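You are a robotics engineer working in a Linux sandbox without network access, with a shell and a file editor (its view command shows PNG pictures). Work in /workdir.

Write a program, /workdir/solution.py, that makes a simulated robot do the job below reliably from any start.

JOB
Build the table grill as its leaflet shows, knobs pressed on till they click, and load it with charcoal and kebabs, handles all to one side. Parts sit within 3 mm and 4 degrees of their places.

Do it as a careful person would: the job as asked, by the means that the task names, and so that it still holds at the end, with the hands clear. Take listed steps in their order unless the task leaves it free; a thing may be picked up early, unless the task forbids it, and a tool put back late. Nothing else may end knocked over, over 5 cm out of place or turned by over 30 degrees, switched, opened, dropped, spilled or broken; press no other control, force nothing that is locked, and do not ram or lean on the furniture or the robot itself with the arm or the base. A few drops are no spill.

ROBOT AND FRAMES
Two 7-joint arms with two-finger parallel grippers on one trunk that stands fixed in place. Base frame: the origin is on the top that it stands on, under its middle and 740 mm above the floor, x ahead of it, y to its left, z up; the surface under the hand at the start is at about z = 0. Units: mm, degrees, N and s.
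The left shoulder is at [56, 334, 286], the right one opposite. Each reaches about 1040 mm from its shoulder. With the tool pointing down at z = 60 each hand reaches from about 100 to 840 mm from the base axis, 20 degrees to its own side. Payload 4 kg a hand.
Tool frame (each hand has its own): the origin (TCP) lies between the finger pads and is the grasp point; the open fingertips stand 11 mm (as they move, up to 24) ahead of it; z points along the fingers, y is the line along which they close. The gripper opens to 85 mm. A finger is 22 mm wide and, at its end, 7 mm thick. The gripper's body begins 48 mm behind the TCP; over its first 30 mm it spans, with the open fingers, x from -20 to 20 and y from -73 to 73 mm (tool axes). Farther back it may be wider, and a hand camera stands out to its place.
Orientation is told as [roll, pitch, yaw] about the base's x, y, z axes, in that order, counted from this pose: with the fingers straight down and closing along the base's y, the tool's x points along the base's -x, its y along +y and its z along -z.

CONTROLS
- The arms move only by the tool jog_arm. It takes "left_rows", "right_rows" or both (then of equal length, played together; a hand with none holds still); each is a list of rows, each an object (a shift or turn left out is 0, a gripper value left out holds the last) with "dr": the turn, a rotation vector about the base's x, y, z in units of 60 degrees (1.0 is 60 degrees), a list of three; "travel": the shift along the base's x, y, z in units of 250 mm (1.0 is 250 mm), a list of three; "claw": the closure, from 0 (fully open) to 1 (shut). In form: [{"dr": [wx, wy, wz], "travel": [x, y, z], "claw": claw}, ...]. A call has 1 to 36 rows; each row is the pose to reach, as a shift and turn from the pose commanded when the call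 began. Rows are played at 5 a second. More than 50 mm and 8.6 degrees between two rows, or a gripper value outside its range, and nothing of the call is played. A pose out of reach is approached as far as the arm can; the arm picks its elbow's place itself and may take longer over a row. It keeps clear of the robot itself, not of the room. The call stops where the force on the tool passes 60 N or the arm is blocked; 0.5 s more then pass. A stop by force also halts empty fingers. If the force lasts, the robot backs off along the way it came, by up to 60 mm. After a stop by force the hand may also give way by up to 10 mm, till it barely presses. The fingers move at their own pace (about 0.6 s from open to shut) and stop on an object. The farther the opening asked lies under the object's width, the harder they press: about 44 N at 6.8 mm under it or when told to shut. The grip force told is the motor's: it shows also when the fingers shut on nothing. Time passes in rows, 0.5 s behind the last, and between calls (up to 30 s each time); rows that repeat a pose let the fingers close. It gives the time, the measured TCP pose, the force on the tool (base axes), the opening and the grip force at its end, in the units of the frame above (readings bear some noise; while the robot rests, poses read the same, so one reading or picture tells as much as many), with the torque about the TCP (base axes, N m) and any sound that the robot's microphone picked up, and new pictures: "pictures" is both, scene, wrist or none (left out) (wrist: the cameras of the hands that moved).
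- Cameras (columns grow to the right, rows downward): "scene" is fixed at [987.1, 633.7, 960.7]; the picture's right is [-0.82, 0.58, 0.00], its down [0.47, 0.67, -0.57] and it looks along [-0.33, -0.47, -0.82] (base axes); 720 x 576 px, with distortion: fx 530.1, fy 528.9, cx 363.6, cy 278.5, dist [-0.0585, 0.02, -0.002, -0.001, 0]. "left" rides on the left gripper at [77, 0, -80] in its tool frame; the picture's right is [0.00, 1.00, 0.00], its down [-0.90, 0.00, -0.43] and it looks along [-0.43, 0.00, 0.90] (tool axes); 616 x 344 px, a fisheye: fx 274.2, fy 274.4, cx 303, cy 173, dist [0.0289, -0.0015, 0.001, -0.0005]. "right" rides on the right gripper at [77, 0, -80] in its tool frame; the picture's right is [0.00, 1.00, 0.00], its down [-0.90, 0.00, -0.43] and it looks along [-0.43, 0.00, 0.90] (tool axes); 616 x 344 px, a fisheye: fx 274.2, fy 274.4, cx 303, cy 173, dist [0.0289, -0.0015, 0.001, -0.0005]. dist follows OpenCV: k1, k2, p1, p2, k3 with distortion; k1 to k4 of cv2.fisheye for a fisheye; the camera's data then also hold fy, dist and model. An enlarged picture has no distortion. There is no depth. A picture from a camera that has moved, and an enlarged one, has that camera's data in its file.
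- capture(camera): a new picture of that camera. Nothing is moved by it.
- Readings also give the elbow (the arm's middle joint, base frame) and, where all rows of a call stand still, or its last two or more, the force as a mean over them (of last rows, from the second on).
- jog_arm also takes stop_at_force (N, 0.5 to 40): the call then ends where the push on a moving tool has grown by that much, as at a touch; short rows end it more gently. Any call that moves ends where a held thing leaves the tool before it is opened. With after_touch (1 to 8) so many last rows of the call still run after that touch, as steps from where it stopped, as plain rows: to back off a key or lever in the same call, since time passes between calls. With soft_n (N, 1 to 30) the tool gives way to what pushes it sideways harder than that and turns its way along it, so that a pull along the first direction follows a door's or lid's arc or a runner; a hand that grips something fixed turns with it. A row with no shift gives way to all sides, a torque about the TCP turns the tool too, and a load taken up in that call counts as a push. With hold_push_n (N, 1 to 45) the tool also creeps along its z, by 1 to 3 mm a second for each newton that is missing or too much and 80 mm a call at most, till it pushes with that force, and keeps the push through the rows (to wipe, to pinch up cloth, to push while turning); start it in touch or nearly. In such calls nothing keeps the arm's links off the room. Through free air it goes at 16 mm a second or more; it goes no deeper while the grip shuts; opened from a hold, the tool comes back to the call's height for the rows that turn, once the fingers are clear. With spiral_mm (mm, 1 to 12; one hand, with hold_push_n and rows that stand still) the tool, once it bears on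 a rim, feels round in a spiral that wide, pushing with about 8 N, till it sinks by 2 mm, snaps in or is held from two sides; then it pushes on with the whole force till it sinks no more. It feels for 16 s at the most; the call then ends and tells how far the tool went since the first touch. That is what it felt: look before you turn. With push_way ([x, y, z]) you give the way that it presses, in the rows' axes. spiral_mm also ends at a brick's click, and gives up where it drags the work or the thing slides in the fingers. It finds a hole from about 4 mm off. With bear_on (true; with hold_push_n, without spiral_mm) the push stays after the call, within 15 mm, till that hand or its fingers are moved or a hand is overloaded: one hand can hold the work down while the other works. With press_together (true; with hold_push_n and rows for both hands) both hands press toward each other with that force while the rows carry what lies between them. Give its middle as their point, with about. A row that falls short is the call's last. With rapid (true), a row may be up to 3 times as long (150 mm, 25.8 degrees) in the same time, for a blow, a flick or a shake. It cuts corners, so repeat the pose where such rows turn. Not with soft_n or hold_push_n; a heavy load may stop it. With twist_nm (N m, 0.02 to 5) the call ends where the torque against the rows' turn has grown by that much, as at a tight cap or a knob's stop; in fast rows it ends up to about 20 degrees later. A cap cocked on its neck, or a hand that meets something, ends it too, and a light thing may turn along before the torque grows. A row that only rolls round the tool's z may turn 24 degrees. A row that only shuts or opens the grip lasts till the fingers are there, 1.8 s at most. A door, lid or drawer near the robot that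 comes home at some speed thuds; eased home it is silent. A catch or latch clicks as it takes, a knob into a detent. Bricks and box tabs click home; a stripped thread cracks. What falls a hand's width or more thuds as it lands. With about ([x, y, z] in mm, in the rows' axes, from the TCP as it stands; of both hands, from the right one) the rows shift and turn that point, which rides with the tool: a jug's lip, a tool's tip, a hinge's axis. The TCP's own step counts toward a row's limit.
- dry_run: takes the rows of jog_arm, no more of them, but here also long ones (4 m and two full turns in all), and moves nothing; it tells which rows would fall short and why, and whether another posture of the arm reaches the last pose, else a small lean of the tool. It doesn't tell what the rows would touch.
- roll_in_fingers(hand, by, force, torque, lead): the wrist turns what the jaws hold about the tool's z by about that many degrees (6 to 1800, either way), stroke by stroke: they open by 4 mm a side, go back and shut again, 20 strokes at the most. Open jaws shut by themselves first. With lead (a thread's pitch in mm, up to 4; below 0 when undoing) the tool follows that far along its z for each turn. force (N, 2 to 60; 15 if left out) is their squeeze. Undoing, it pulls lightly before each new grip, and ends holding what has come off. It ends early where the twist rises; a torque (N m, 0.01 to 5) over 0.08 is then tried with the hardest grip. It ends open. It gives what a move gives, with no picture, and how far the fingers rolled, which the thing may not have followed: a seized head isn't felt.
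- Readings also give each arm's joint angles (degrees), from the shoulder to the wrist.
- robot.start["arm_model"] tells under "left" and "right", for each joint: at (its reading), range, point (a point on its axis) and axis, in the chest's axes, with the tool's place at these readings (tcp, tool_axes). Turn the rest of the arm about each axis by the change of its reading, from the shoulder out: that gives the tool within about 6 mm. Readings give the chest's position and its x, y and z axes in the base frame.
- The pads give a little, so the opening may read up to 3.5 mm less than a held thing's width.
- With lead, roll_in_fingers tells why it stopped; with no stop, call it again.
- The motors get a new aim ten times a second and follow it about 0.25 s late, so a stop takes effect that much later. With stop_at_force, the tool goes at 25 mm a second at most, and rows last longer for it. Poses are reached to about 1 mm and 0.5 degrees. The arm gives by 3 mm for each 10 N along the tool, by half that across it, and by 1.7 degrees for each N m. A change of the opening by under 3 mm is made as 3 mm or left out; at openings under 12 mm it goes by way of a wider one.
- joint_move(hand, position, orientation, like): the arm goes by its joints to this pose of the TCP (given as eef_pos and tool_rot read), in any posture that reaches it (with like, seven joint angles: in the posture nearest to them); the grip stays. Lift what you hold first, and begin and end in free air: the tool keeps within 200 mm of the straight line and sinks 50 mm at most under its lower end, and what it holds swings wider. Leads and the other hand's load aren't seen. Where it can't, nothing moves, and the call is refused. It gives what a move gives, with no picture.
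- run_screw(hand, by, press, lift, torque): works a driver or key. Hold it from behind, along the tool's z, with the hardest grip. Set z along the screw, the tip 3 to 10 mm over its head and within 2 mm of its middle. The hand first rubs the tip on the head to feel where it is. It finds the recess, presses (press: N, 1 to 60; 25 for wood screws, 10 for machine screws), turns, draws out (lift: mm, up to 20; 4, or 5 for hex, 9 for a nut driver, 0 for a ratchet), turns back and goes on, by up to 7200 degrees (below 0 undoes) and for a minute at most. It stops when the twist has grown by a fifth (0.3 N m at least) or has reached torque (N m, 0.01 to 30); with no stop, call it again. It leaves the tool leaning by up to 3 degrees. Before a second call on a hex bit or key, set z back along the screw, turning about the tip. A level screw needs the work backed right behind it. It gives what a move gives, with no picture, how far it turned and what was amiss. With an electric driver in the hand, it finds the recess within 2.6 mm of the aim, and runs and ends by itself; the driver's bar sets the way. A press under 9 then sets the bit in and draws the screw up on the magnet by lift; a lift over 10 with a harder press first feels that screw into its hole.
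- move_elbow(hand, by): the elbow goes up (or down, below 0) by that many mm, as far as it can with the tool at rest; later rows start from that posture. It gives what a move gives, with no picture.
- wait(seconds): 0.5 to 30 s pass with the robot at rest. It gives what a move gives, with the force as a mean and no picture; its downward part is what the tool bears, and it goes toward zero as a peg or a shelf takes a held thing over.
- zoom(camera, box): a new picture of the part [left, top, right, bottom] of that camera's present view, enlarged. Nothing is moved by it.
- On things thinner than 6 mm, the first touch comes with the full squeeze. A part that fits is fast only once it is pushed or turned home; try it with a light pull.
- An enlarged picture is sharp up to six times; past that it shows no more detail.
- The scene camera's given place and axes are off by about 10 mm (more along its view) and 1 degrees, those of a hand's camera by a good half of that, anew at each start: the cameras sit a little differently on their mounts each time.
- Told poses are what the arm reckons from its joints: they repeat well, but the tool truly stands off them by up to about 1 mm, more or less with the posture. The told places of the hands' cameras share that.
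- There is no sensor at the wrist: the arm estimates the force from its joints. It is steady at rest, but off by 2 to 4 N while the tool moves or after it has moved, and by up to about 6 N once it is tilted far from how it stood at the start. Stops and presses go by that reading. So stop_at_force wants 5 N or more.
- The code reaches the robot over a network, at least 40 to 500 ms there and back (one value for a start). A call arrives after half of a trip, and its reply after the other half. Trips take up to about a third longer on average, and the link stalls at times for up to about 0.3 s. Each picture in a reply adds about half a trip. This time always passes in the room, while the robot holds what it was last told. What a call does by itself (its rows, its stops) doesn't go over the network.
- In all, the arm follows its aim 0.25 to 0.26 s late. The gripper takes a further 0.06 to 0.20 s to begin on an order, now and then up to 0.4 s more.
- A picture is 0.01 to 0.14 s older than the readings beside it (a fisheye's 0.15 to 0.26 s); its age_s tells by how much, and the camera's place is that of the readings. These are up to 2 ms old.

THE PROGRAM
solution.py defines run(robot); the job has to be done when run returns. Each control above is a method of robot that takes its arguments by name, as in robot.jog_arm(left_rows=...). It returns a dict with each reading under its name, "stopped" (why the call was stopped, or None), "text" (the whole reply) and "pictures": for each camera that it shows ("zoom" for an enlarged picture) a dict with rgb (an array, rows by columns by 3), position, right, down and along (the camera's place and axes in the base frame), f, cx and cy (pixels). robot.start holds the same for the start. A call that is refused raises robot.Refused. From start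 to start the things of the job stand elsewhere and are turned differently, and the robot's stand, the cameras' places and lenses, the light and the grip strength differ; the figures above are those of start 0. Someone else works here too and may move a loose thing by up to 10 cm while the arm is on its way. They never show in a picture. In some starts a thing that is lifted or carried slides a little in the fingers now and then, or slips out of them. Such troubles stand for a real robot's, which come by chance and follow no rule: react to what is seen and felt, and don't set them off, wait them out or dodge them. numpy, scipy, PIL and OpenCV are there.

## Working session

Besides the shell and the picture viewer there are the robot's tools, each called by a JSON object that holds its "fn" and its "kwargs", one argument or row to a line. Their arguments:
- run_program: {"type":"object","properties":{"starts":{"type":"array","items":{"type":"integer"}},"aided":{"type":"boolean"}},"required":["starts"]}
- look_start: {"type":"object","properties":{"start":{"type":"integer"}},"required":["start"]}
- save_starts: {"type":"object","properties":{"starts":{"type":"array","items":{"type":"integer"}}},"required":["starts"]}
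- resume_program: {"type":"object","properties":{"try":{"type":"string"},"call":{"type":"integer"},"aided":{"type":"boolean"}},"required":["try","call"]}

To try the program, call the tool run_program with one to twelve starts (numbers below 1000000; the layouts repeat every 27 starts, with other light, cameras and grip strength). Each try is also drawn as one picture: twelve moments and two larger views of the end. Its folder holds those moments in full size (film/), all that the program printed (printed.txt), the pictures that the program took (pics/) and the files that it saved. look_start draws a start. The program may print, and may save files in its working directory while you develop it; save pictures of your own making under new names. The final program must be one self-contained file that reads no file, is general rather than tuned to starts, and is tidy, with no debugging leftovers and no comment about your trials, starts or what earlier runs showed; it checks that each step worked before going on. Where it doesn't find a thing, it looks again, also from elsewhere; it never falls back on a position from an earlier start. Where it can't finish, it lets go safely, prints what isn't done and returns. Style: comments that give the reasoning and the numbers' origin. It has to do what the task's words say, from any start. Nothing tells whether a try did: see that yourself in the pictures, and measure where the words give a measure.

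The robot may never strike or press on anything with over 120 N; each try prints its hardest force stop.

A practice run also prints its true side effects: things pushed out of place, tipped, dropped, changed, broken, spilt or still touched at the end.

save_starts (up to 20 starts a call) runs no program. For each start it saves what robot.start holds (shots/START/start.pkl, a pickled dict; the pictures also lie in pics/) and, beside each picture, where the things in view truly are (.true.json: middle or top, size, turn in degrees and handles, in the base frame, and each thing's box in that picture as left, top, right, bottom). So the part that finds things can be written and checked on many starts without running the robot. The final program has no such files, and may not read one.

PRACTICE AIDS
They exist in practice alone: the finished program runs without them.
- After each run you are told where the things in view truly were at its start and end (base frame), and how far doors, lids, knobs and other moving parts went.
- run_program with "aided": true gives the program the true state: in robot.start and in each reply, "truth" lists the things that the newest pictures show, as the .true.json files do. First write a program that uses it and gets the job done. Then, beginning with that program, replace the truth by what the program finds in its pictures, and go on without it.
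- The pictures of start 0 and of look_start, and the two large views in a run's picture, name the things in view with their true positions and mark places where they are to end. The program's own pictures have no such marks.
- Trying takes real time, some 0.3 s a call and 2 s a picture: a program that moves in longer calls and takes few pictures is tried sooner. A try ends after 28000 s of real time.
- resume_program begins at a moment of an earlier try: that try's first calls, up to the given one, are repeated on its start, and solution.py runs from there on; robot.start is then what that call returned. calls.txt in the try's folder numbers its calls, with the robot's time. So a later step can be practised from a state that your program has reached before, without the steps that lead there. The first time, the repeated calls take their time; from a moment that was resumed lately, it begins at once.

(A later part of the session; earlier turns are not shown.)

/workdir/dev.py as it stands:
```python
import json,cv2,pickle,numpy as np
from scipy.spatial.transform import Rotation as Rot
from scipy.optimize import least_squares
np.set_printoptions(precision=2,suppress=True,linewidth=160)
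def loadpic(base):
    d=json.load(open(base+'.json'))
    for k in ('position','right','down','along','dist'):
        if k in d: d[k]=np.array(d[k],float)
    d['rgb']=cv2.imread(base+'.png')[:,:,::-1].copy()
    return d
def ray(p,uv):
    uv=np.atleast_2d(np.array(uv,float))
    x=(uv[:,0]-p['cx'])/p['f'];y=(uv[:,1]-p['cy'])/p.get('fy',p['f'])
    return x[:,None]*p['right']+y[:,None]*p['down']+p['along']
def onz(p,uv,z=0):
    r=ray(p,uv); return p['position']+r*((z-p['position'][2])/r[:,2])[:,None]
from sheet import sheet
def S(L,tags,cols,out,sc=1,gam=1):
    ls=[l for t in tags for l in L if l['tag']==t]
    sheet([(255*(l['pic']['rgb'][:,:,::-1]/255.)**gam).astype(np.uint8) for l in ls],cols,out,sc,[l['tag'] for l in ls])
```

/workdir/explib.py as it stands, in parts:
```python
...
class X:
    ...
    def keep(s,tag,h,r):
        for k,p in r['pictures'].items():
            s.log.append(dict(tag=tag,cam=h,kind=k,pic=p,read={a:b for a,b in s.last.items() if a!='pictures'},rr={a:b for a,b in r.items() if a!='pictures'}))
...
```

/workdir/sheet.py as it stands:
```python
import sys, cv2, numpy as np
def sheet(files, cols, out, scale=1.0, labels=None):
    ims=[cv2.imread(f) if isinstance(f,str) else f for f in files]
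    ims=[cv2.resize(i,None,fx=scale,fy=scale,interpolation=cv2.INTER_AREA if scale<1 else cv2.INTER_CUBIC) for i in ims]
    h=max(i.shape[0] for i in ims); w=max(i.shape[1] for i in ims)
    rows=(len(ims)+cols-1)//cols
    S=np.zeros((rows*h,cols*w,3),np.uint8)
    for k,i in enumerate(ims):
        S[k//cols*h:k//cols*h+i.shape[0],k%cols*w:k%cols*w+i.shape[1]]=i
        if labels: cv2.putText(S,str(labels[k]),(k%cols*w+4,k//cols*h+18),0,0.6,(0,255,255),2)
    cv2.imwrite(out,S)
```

View /workdir/view/s1.png

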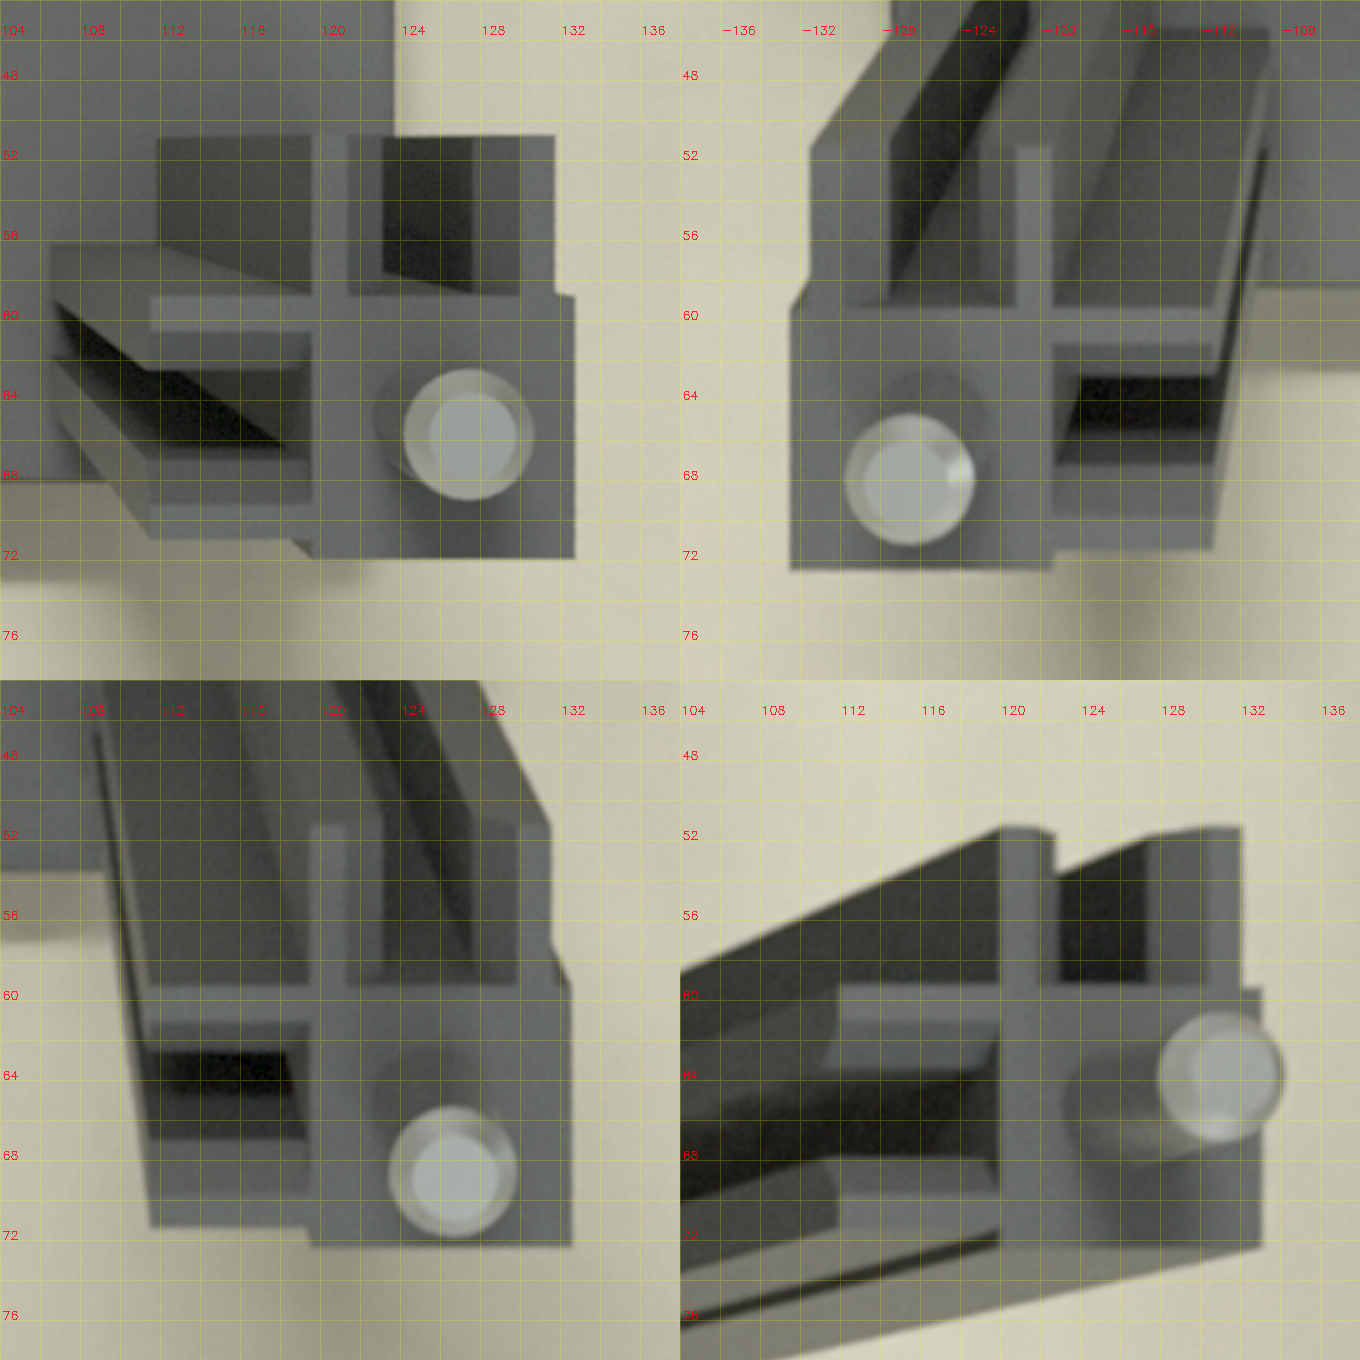

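```bash
cd /workdir; cat > src/a_geometry.py <<'E'
import itertools

import cv2
import numpy as np
from scipy.spatial import ConvexHull
from scipy.spatial.transform import Rotation

# ----------------------------------------------------------------------------
# Poses are 4 x 4 matrices; lengths are in mm and angles in degrees.
# ----------------------------------------------------------------------------
UP = np.array([0.0, 0.0, 1.0])


def pose(x=0.0, y=0.0, z=0.0, yaw=0.0):
    c, s = np.cos(np.radians(yaw)), np.sin(np.radians(yaw))
    return np.array([[c, -s, 0, x], [s, c, 0, y], [0, 0, 1, z], [0, 0, 0, 1.0]])


def from_axes(axes, origin=(0, 0, 0)):
    T = np.eye(4)
    T[:3, :3], T[:3, 3] = axes, origin
    return T


def twist(v):
    """The pose of a shift v[:3] and a rotation vector v[3:]."""
    return from_axes(cv2.Rodrigues(np.radians(np.array(v[3:6], float)))[0], v[:3])


def turn(x=0.0, y=0.0, z=0.0):
    return twist([0, 0, 0, x, y, z])


def inverse(T):
    return from_axes(T[:3, :3].T, -T[:3, :3].T @ T[:3, 3])


def apply(T, points):
    return np.asarray(points, float) @ T[:3, :3].T + T[:3, 3]


def shifted(T, by):
    return pose(*by) @ T


def rotation_vector(R):
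    return Rotation.from_matrix(R[:3, :3]).as_rotvec(degrees=True)


def yaw_of(T):
    return np.degrees(np.arctan2(T[1, 0], T[0, 0]))


def tilt_of(T):
    return np.degrees(np.arccos(np.clip(abs(T[2, 2]), 0, 1)))


def wrap(angle, period=360.0):
    return (angle + period / 2) % period - period / 2


def unit(v):
    return v / np.maximum(np.linalg.norm(v, axis=-1, keepdims=True), 1e-9)


def apart(A, B):
    """Distance and angle between two poses."""
    return np.linalg.norm(A[:3, 3] - B[:3, 3]), np.linalg.norm(rotation_vector(A @ inverse(B)))


# ----------------------------------------------------------------------------
# Shapes are unions of convex solids, each given by its corner points.
# ----------------------------------------------------------------------------
def box(xs, ys, zs):
    return np.array(list(itertools.product(xs, ys, zs)), float)


def lathe(profile, centre=(0, 0), sides=24):
    """A solid of revolution about z, from (radius, z) pairs."""
    a = np.linspace(0, 2 * np.pi, sides, endpoint=False)
    return np.array([(centre[0] + r * np.cos(t), centre[1] + r * np.sin(t), z)
                     for r, z in profile for t in a])


class Solids:
    """Convex solids as stacks of half-spaces, for line-of-sight and clearance tests."""

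    def __init__(self, planes=()):
        self.planes = list(planes)

    def at(self, T):
        return Solids(p @ inverse(T) for p in self.planes)

    def __add__(self, other):
        return Solids(self.planes + other.planes)

    def hide(self, points, eye):
        """Which points have a solid between them and the eye."""
        hidden = np.zeros(len(points), bool)
        rays = eye - points
        # A ray begins 0.3 mm off its point, so that a face doesn't hide its own edge.
        begin = 0.3 / np.linalg.norm(rays, axis=1)
        for p in self.planes:
            height = points @ p[:, :3].T + p[:, 3] + 0.02
            slope = rays @ p[:, :3].T
            t = -height / np.where(np.abs(slope) < 1e-9, 1e-9, slope)
            enter = np.where(slope < -1e-9, t, -np.inf).max(1)
            leave = np.where(slope >= -1e-9, t, np.inf).min(1)
            hidden |= np.maximum(enter, begin) < np.minimum(leave, 1)
        return hidden

    def distance(self, points):
        """A lower bound of each point's distance from the solids; negative inside."""
        best = np.full(len(points), np.inf)
        for p in self.planes:
            best = np.minimum(best, (points @ p[:, :3].T + p[:, 3]).max(1))
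        return best


class Shape(Solids):
    """Solids with sample points along their edges, as a camera would see them."""

    def __init__(self, corners, step=4.0, keep=None):
        hulls = [ConvexHull(c) for c in corners]
        super().__init__(np.unique(h.equations.round(6), axis=0) for h in hulls)
        self.corners = np.vstack(corners)
        rows = []
        for i, hull in enumerate(hulls):
            edges = np.array(list(self._edge_samples(hull, step)))
            others = Solids(self.planes[:i] + self.planes[i + 1:])
            rows.append(edges[others.distance(edges[:, 0]) > 0.05])  # seams don't show
        rows = np.vstack(rows)
        if keep is not None:
            rows = rows[keep(rows[:, 0], rows[:, 1])]
        self.points, self.tangents, self.face_a, self.face_b = rows.transpose(1, 0, 2)
        # Facets of a round surface meet at under 20 degrees and show only in outline.
        self.creased = np.sum(self.face_a * self.face_b, 1) < np.cos(np.radians(20))

    @staticmethod
    def _edge_samples(hull, step):
        for a, neighbours in enumerate(hull.neighbors):
            for k, b in enumerate(neighbours):
                na, nb = hull.equations[a, :3], hull.equations[b, :3]
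                if a < b and na @ nb < 0.9999:
                    p, q = hull.points[np.delete(hull.simplices[a], k)]
                    n = max(1, int(np.linalg.norm(q - p) / step))
                    for t in (np.arange(n) + 0.5) / n:
                        yield p + t * (q - p), unit(q - p), na, nb

    def edges_from(self, eye):
        """Indices of the edge samples in view of the eye, and which of them are outline."""
        rays = eye - self.points
        a, b = np.sum(rays * self.face_a, 1) > 0, np.sum(rays * self.face_b, 1) > 0
        seen = np.flatnonzero((a != b) | (a & b & self.creased))
        seen = seen[~self.hide(self.points[seen], eye)]
        return seen, (a != b)[seen]
E
cat > src/b_vision.py <<'E'


# ----------------------------------------------------------------------------
# Pictures, and the fit of a shape's edges to them.
# ----------------------------------------------------------------------------
class Picture:
    """A picture with the pose of its camera (x right, y down, z along the view)."""

    def __init__(self, data, camera, hand_pose=None):
        self.rgb = np.ascontiguousarray(data["rgb"])
        self.smooth = cv2.GaussianBlur(self.rgb.astype(np.float32), (0, 0), 0.8)
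        self.size = np.array(self.rgb.shape[1::-1])
        self.focal = np.array([data["f"], data.get("fy", data["f"])])
        self.centre = np.array([data["cx"], data["cy"]])
        self.model, self.dist = data.get("model"), data.get("dist")
        self.camera, self.hand_pose = camera, hand_pose

    def pixels(self, local):
        """Pixels of points given in the camera's frame (OpenCV's lens models)."""
        xy = local[..., :2] / np.maximum(local[..., 2:], 1e-3)
        r2 = np.maximum(np.sum(xy * xy, -1, keepdims=True), 1e-12)
        k = self.dist
        if self.model == "fisheye":
            t = np.arctan(np.sqrt(r2))
            xy = xy * t * np.polyval([*k[::-1], 1], t * t) / np.sqrt(r2)
        elif self.model == "radial":
            r2 = np.minimum(r2, 4)
            xy = (xy * np.polyval([k[4], k[1], k[0], 1], r2) + r2 * [k[3], k[2]]
                  + 2 * xy * (xy @ [k[3], k[2]])[..., None])
        return self.centre + self.focal * xy

    def project(self, points):
        return self.pixels(apply(inverse(self.camera), points))

    def holds(self, pixels, margin=0):
        return np.all((pixels >= margin) & (pixels <= self.size - 1 - margin), -1)

    def sample(self, pixels, image=None):
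        pixels = pixels.astype(np.float32)
        return cv2.remap(self.smooth if image is None else image, pixels[..., 0], pixels[..., 1],
                         cv2.INTER_LINEAR, borderMode=cv2.BORDER_REPLICATE)

    def edge_strength(self, pixels, normals, reach):
        """Colour change across each edge sample, from -reach to reach pixels.

        It is taken relative to the brightness there, so that it is alike in dim
        and bright light and on black parts."""
        across = np.arange(-reach - 1, reach + 2)[None, :, None] * normals[:, None]
        along = normals[:, None, ::-1] * [1, -1]
        strip = sum(self.sample(pixels[:, None] + across + s * along) for s in (-2, 0, 2)) / 3
        change = np.sqrt(np.mean((strip[:, 2:] - strip[:, :-2]) ** 2, -1))
        return change / (np.maximum(strip[:, 2:], strip[:, :-2]).mean(-1) + 40)


class Sight:
    """One shape in one picture. place(x) is its pose in the camera's frame for the
    unknowns x; screens are solids in that frame which may hide it."""

    FAINT, CLEAR = 0.03, 0.14  # edge strengths: the picture's grain, and a sure edge

    def __init__(self, picture, shape, place, screens=Solids()):
        self.picture, self.shape, self.place, self.screens = picture, shape, place, screens

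    def measure(self, x, sigma, most_reach):
        """Look across the edges as placed by x, as far as the spread sigma of x asks for."""
        picture, T = self.picture, self.place(x)
        seen, outline = self.shape.edges_from(inverse(T)[:3, 3])
        points = self.shape.points[seen]
        local = apply(T, points)
        pixels = picture.pixels(local)
        ahead = picture.pixels(apply(T, points + self.shape.tangents[seen])) - pixels
        # An edge seen end-on has no direction in the picture.
        foreshortening = np.linalg.norm(ahead, axis=1) * np.abs(local[:, 2]) / picture.focal[0]
        ok = picture.holds(pixels, 4) & (local[:, 2] > 20) & (foreshortening > 0.15)
        ok &= ~self.screens.hide(local, np.zeros(3))
        self.index, self.outline, self.pixels = seen[ok], outline[ok], pixels[ok]
        if not ok.any():
            return False
        points, self.normals = points[ok], unit(ahead[ok])[:, ::-1] * [1, -1]
        self.slopes = np.zeros((len(points), len(x)))
        for k in np.flatnonzero(sigma):
            moved = self.place(x + 0.01 * np.eye(len(x))[k])
            if not np.array_equal(moved, T):
                step = picture.pixels(apply(moved, points)) - self.pixels
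                self.slopes[:, k] = np.sum(step * self.normals, 1) / 0.01
        self.spread = np.percentile(np.linalg.norm(self.slopes * sigma, axis=1), 80)
        self.reach = int(np.clip(2.5 * self.spread, 5, most_reach))
        s = picture.edge_strength(self.pixels, self.normals, self.reach + 1)
        left, mid, right = s[:, :-2], s[:, 1:-1], s[:, 2:]
        # Peaks of the strength, placed between pixels by a parabola. A faint peak
        # beside a strong one is mostly the ringing of the camera's sharpening.
        beside = cv2.dilate(s, np.ones((1, 9), np.uint8))[:, 1:-1]
        peak = (mid >= left) & (mid > right) & (mid > 0.25 * beside)
        self.peaks = peak * np.clip((mid - self.FAINT) / (self.CLEAR - self.FAINT), 0, 1) ** 0.5
        self.offsets = np.arange(-self.reach, self.reach + 1) + np.clip(
            0.5 * (right - left) / np.maximum(2 * mid - left - right, 1e-6), -0.5, 0.5)
        return True

    def score(self, steps, width):
        """How many samples would lie on a peak, for each of many steps of the unknowns."""
        o = np.arange(-self.reach, self.reach + 1)
        near = np.exp(-0.5 * ((o[:, None] - o[None]) / width) ** 2).astype(np.float32)
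        table = np.minimum(self.peaks.astype(np.float32) @ near, 1)
        table = np.pad(table - table.mean(1, keepdims=True), ((0, 0), (1, 1)))
        column = np.clip(np.rint(steps @ self.slopes.T) + self.reach + 1, 0, table.shape[1] - 1)
        return table[np.arange(len(table)), column.astype(int)].sum(1)

    def match(self, step, width):
        """Each sample's offset to the peaks near it after a step, and the weight of that."""
        miss = self.offsets - (self.slopes @ step)[:, None]
        near = self.peaks * np.exp(-0.5 * (miss / width) ** 2)
        total = near.sum(1)
        return (near * miss).sum(1) / (total + 1e-9), np.minimum(total, 1)


class Fit:
    """The unknowns x, each with a prior spread sigma about 0, that lay the sights' edges
    on the pictures. A random search over the prior comes first, so that a parallel edge
    near by doesn't trap the least squares that follow."""

    def __init__(self, sights, sigma, tries=1500, most_reach=60):
        self.sigma = sigma = np.array(sigma, float)
        self.x, self.support, self.count = np.zeros(len(sigma)), 0.0, 0
        self.covariance = np.diag(sigma ** 2)
        rng = np.random.default_rng(0)
        self.sights = [s for s in sights if s.measure(self.x, sigma, most_reach)]
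        if not self.sights:
            return
        widths = [np.clip(s.spread / 5, 1.5, 8) for s in self.sights]
        steps = rng.normal(size=(tries, len(sigma))) * sigma * rng.uniform(0.2, 1.2, (tries, 1))
        steps[0] = 0
        scores = sum(s.score(steps, w) for s, w in zip(self.sights, widths))
        results = [self._settle(steps[k], widths) for k in np.argsort(-scores)[:6]]
        self.x = max(results, key=lambda r: r[1])[0]
        for width in (2.0, 1.2):
            self.sights = [s for s in sights if s.measure(self.x, sigma, 6)]
            if not self.sights:
                return
            step, _, self.covariance = self._settle(0 * self.x, [width] * len(self.sights))
            self.x = self.x + step
        hits = [s.match(step, 1.5)[1] > 0.25 for s in self.sights]
        for s, hit in zip(self.sights, hits):
            s.hits = hit
        outline = np.concatenate([hit[s.outline] for s, hit in zip(self.sights, hits)])
        self.count = len(outline)
        self.support = outline.mean() if self.count else 0.0

    def _settle(self, step, widths):
        free = self.sigma > 0
        prior = np.diag(self.sigma[free] ** -2.0)
        step = step.copy()
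        for shrink in (1.5, 1, 1, 0.7, 0.5, 0.35, 0.25, 0.25):
            H, g, score = prior.copy(), -prior @ (self.x + step)[free], 0.0
            for sight, width in zip(self.sights, widths):
                width = max(1.0, width * shrink)
                miss, weight = sight.match(step, width)
                J = sight.slopes[:, free]
                # Neighbouring samples err alike, so each counts as good to 2 widths only.
                H += J.T @ (J * weight[:, None]) / (2 * width) ** 2
                g += J.T @ (weight * miss) / (2 * width) ** 2
                score += weight.sum()
            step[free] += np.linalg.solve(H, g)
        covariance = np.zeros((len(step), len(step)))
        covariance[np.ix_(free, free)] = np.linalg.inv(H)
        return step, score, covariance
E
cat > src/c_models.py <<'E'


def frame_solids():
    solids = [box((-137, 137), (-77, 77), (7, 10))]
    for su, sv in itertools.product((-1, 1), repeat=2):
        post = [box((119, 132), (59, 72), (10, 110)),
                lathe([(3, 110), (3, 119), (2, 120)], (125.5, 65.5), 20)]
        for inner, mouth, outer in ((-2.2, -4.3, -6), (2.2, 4.3, 6)):
            cheek = [(outer, 10), (inner, 10), (inner, 106), (mouth, 110), (outer, 110)]
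            post.append(np.array([(u, 65 + d, z) for u in (111, 119) for d, z in cheek]))
            post.append(np.array([(125 + d, v, z) for v in (51, 59) for d, z in cheek]))
        solids += [p * [su, sv, 1] for p in post]
    for s in (-1, 1):
        solids += [box((-80, 80), (s * 49.5, s * 53.5), (10, 14)), box((s * 113.5, s * 117.5), (-30, 30), (10, 14))]
    return solids
E
cat > devfit.py <<'E'
from dev import *
import time
exec(open('src/a_geometry.py').read()); exec(open('src/b_vision.py').read()); exec(open('src/c_models.py').read())
R0=np.diag([-1.,1,-1])
_a=np.radians(25.5)
MOUNT=from_axes(np.array([[0,1,0],[-np.cos(_a),0,-np.sin(_a)],[-np.sin(_a),0,np.cos(_a)]]).T,(77,0,-80))
def toolpose(r,h): return from_axes(Rot.from_euler('xyz',r[h+'_tool_rot'],degrees=True).as_matrix()@R0,r[h+'_eef_pos'])
def told(p): return from_axes(np.c_[p['right'],p['down'],p['along']],p['position'])
def mkpic(l,mode=1,m=np.zeros(6)):
    if l['cam']=='scene': return Picture(l['pic'],told(l['pic'])@twist(m))
    H=toolpose(l['read'],l['cam'])
    c=told(l['pic'])
    if mode==1: c=H@MOUNT
    if mode==2: c[:3,3]=(H@MOUNT)[:3,3]
    return Picture(l['pic'],c@twist(m),H)
def draw(sights,k=1,gam=.7):
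    out={}
    for s in sights:
        if id(s.picture) not in out:
            out[id(s.picture)]=cv2.resize((255*(s.picture.rgb[:,:,::-1]/255.)**gam).astype(np.uint8),None,fx=k,fy=k,interpolation=cv2.INTER_CUBIC)
        im=out[id(s.picture)]
        for p,h in zip(s.pixels,getattr(s,'hits',np.ones(len(s.pixels)))):
            cv2.circle(im,tuple(np.round(((p+.5)*k-.5)*16).astype(int)),16,(0,255,0) if h else (0,0,255),-1,cv2.LINE_AA,4)
    return list(out.values())
E
cat > t1.py <<'E'
from devfit import *
L=pickle.load(open('runs/005_start0/log.pkl','rb'))
FR=Shape(frame_solids(),5)
print(len(FR.points))
F0=pose(524,100,0,94)
for mode in (0,1,2):
    ls=[l for l in L if l['tag'] in('frame0z','frame90z','frame180z','frame270z')]
    pics=[mkpic(l,mode) for l in ls]
    t=time.time()
    f=Fit([Sight(p,FR,lambda x,p=p:inverse(p.camera@twist(x[:6]))@F0@twist(x[6:])) for p in pics],[3,3,3,.4,.4,.4,2,2,0,0,0,1])
    print(mode,f.x,f.support,f.count,np.sqrt(np.diag(f.covariance)),time.time()-t)
sheet(draw(f.sights,1.5),2,'view/s1.png')
E
python3 t1.py
```

```text
1836
0 [ 3.52 -2.84  2.47  0.19 -0.05 -0.21 -1.46  0.88 -0.   -0.    0.    0.12] 0.7898863190905527 2551 [0.67 0.21 0.09 0.04 0.16 0.33 0.03 0.03 0.   0.   0.   0.36] 0.30529189109802246
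1 [ 3.17 -2.72  2.07  0.17 -0.   -0.1  -0.91 -0.12 -0.   -0.    0.    0.03] 0.7992943943551548 2551 [0.67 0.21 0.09 0.04 0.16 0.32 0.03 0.03 0.   0.   0.   0.36] 0.2841763496398926
2 [ 2.91 -2.62  2.02  0.2   0.06 -0.15 -1.03  0.02 -0.   -0.    0.    0.09] 0.7860501567398119 2552 [0.67 0.21 0.09 0.04 0.16 0.32 0.03 0.03 0.   0.   0.   0.36] 0.2636592388153076
```

View /workdir/view/s1.png

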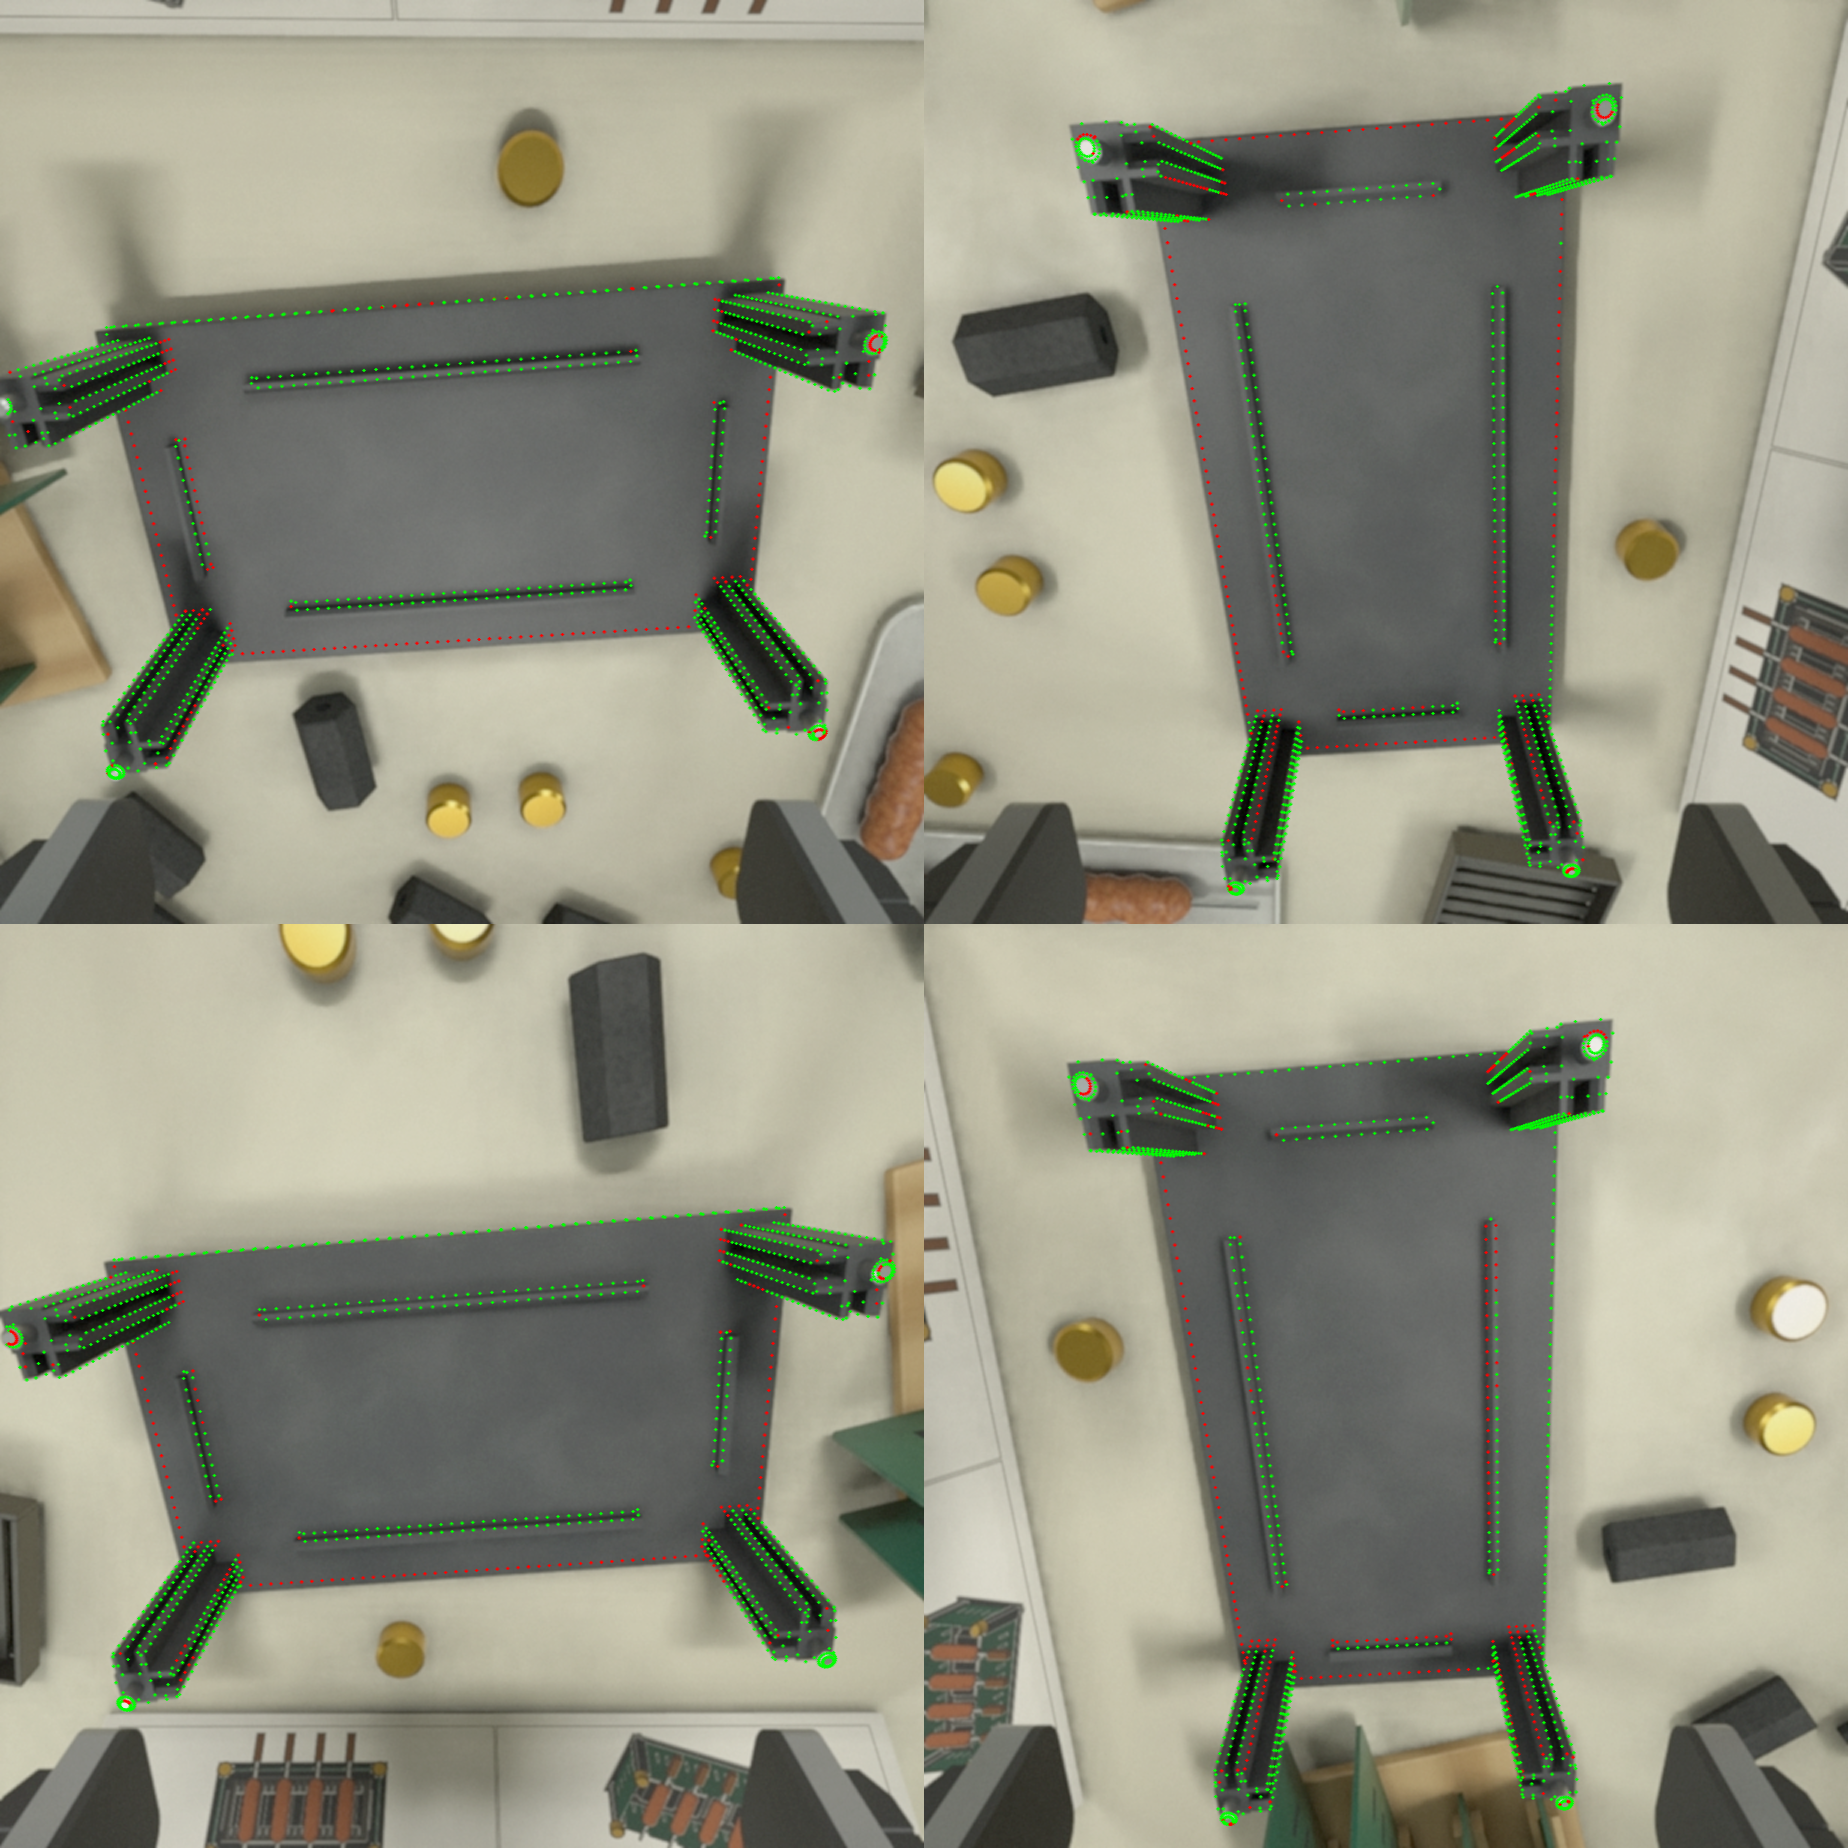

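```bash
cd /workdir; cat >> devfit.py <<'E'
import copy
class PShape:
    """shape with dims; dev only"""
    def __init__(s,fn,dims,step=4,keep=None):
        s.fn,s.dims=fn,dict(dims); s.names=list(dims)
        cs=fn(**dims); s.shape=Shape(cs,step,keep); C=np.vstack(cs)
        sh=s.shape; I=[];J=[];T=[]
        own=np.concatenate([[k]*len(c) for k,c in enumerate(cs)])
        for p,t in zip(sh.points,sh.tangents):
            d=C-p; a=d@t; on=np.linalg.norm(d-a[:,None]*t,axis=1)<1e-4
            best=None
            for k in np.unique(own[on]):
                f=np.flatnonzero(on&(own==k)&(a>0));b=np.flatnonzero(on&(own==k)&(a<0))
                if len(f) and len(b): best=(b[np.argmin(a[b])],f[np.argmax(a[f])])
            i,j=best;I.append(i);J.append(j);T.append(-a[i]/(a[j]-a[i]))
        T=np.array(T)[:,None];s.D=[]
        for n in s.names:
            d=dict(dims);d[n]+=1e-3;dC=(np.vstack(fn(**d))-C)/1e-3
            s.D.append(dC[I]*(1-T)+dC[J]*T)
        s.D=np.array(s.D)
class PSight(Sight):
    def __init__(s,pic,ps,place,k0,screens=Solids()):
        super().__init__(pic,copy.copy(ps.shape),place,screens);s.ps=ps;s.k0=k0
    def measure(s,x,sigma,most):
        n=len(s.ps.names);d=x[s.k0:s.k0+n]
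        if np.any(d): 
            new=Shape.__new__(Shape);new.__dict__.update(s.ps.shape.__dict__);new.points=s.ps.shape.points+np.tensordot(d,s.ps.D,1)
            new.edges_from=s.ps.shape.edges_from; s.shape=new
        if not super().measure(x,sigma,most): return False
        T=s.place(x);P=s.shape.points[s.index]
        for k in range(n):
            s.slopes[:,s.k0+k]=np.sum((s.picture.pixels(apply(T,P+.01*s.ps.D[k][s.index]))-s.pixels)*s.normals,1)/.01
        return True
E
cat > t2.py <<'E'
from devfit import *
L=pickle.load(open('runs/005_start0/log.pkl','rb'))
def fs(pz,pt,PU,PV,top,cu0,cu1,cv0,cv1,pu,pv,pr,pin,su_,sv_,inn,mouth,outer,ch,fin,rl,rv,rw,rh,ru,rs):
    solids = [box((-PU, PU), (-PV, PV), (pz-pt, pz))]
    for su, sv in itertools.product((-1, 1), repeat=2):
        post = [box((cu0, cu1), (cv0, cv1), (pz, top)), lathe([(pr, top), (pr, pin-1), (pr-1, pin)], (pu, pv), 20)]
        for s in (-1,1):
            cheek = [(s*outer, pz), (s*inn, pz), (s*inn, top-ch), (s*mouth, top), (s*outer, top)]
            post.append(np.array([(u, sv_ + d, z) for u in (cu0-fin, cu0) for d, z in cheek]))
            post.append(np.array([(su_ + d, v, z) for v in (cv0-fin, cv0) for d, z in cheek]))
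        solids += [p * [su, sv, 1] for p in post]
    for s in (-1, 1):
        solids += [box((-rl, rl), (s * rv, s * (rv+rw)), (pz, pz+rh)), box((s * ru, s * (ru+rw)), (-rs, rs), (pz, pz+rh))]
    return solids
dims=dict(pz=17,pt=3,PU=137,PV=77,top=110,cu0=119,cu1=132,cv0=59,cv1=72,pu=125.5,pv=65.5,pr=3,pin=120,su_=125,sv_=65,inn=2.2,mouth=4.3,outer=6,ch=4,fin=8,rl=80,rv=49.5,rw=3.5,rh=4,ru=113.5,rs=30)
F=pose(523.3,99.9,0,94.1);m=np.array([3.17,-2.72,2.07,0.17,0,-0.1])
ls=[l for l in L if l['kind']=='zoom' and l['tag'].startswith(('frame','post'))]
grp={}
for l in ls: grp.setdefault(l['read']['t'],len(grp))
jit=np.zeros((len(grp),6))
for it in range(5):
    ps=PShape(fs,dims,3);n=len(dims)
    pics=[mkpic(l,0,m) for l in ls]
    k0=12+6*len(grp)
    sg=np.array([0 if k in('PU','PV','pin') else (1.5 if it<2 else .5) for k in dims])
    def place(x,p,g): return inverse(p.camera@twist(x[:6])@twist(jit[g]+x[12+6*g:18+6*g]))@F@twist(x[6:12])
    f=Fit([PSight(p,ps,lambda x,p=p,g=grp[l['read']['t']]:place(x,p,g),k0) for p,l in zip(pics,ls)],np.r_[[1,1,1,.2,.2,.2,.5,.5,0,0,0,.2],[.3,.3,.3,.03,.03,.03]*len(grp),sg],tries=1,most_reach=20 if it<2 else 8)
    m=m+f.x[:6];F=F@twist(f.x[6:12]);J=f.x[12:k0].reshape(-1,6)
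    for k,d in zip(dims,f.x[k0:]):dims[k]+=d
    print(m,F[:3,3],yaw_of(F),f.support);print({k:round(float(v),2) for k,v in dims.items()})
print(J)
d=draw(f.sights,1.3)
sheet([d[i] for i in (0,1,2,8,20,21)],3,'view/s1.png')
E
python3 t2.py
```

```text
[ 1.07 -3.5   2.96  0.1   0.42 -0.1 ] [523.28  98.86   0.  ] 94.22692509257548 0.9381164707471963
{'pz': 17.48, 'pt': 1.32, 'PU': 137.0, 'PV': 77.0, 'top': 108.94, 'cu0': 119.0, 'cu1': 132.03, 'cv0': 59.0, 'cv1': 71.98, 'pu': 125.08, 'pv': 65.02, 'pr': 3.07, 'pin': 120.0, 'su_': 125.09, 'sv_': 65.02, 'inn': 2.16, 'mouth': 4.24, 'outer': 5.97, 'ch': 1.95, 'fin': 7.91, 'rl': 80.2, 'rv': 49.78, 'rw': 2.2, 'rh': -1.04, 'ru': 115.44, 'rs': 30.44}
[ 1.01 -3.55  3.    0.1   0.44 -0.16] [523.33  98.79   0.  ] 94.2901488823092 0.9509287925696595
{'pz': 17.48, 'pt': 0.9, 'PU': 137.0, 'PV': 77.0, 'top': 108.93, 'cu0': 118.99, 'cu1': 132.02, 'cv0': 59.0, 'cv1': 71.97, 'pu': 125.07, 'pv': 65.02, 'pr': 3.07, 'pin': 120.0, 'su_': 125.08, 'sv_': 65.01, 'inn': 2.16, 'mouth': 4.24, 'outer': 5.97, 'ch': 1.93, 'fin': 7.91, 'rl': 80.2, 'rv': 49.78, 'rw': 2.2, 'rh': -1.04, 'ru': 115.44, 'rs': 30.44}
[ 0.99 -3.55  3.    0.1   0.45 -0.18] [523.35  98.79   0.  ] 94.30954569165314 0.9513931888544892
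{'pz': 17.48, 'pt': 0.87, 'PU': 137.0, 'PV': 77.0, 'top': 108.93, 'cu0': 118.99, 'cu1': 132.02, 'cv0': 59.0, 'cv1': 71.97, 'pu': 125.07, 'pv': 65.02, 'pr': 3.07, 'pin': 120.0, 'su_': 125.08, 'sv_': 65.01, 'inn': 2.16, 'mouth': 4.24, 'outer': 5.97, 'ch': 1.93, 'fin': 7.91, 'rl': 80.2, 'rv': 49.78, 'rw': 2.2, 'rh': -1.04, 'ru': 115.44, 'rs': 30.44}
[ 0.99 -3.55  3.    0.1   0.45 -0.19] [523.35  98.79   0.  ] 94.31542002474839 0.9512383900928792
{'pz': 17.48, 'pt': 0.84, 'PU': 137.0, 'PV': 77.0, 'top': 108.93, 'cu0': 118.99, 'cu1': 132.02, 'cv0': 59.0, 'cv1': 71.97, 'pu': 125.07, 'pv': 65.02, 'pr': 3.07, 'pin': 120.0, 'su_': 125.08, 'sv_': 65.01, 'inn': 2.16, 'mouth': 4.24, 'outer': 5.97, 'ch': 1.93, 'fin': 7.91, 'rl': 80.2, 'rv': 49.78, 'rw': 2.2, 'rh': -1.04, 'ru': 115.44, 'rs': 30.44}
[ 0.99 -3.55  3.    0.1   0.45 -0.19] [523.35  98.79   0.  ] 94.31725832697862 0.9510835913312693
{'pz': 17.48, 'pt': 0.82, 'PU': 137.0, 'PV': 77.0, 'top': 108.93, 'cu0': 118.99, 'cu1': 132.02, 'cv0': 59.0, 'cv1': 71.97, 'pu': 125.07, 'pv': 65.02, 'pr': 3.07, 'pin': 120.0, 'su_': 125.08, 'sv_': 65.01, 'inn': 2.16, 'mouth': 4.24, 'outer': 5.97, 'ch': 1.93, 'fin': 7.91, 'rl': 80.2, 'rv': 49.78, 'rw': 2.2, 'rh': -1.04, 'ru': 115.44, 'rs': 30.44}
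[[-0.25  0.21 -0.07  0.01  0.04  0.06]
 [ 0.2   0.   -0.17 -0.08 -0.01  0.01]
 [-0.16 -0.35  0.15 -0.02 -0.05 -0.07]
 [ 0.04 -0.05 -0.22  0.12 -0.   -0.02]
 [-0.11 -0.03  0.2  -0.01  0.02  0.02]
 [ 0.28  0.21  0.11 -0.02  0.01  0.  ]]
```

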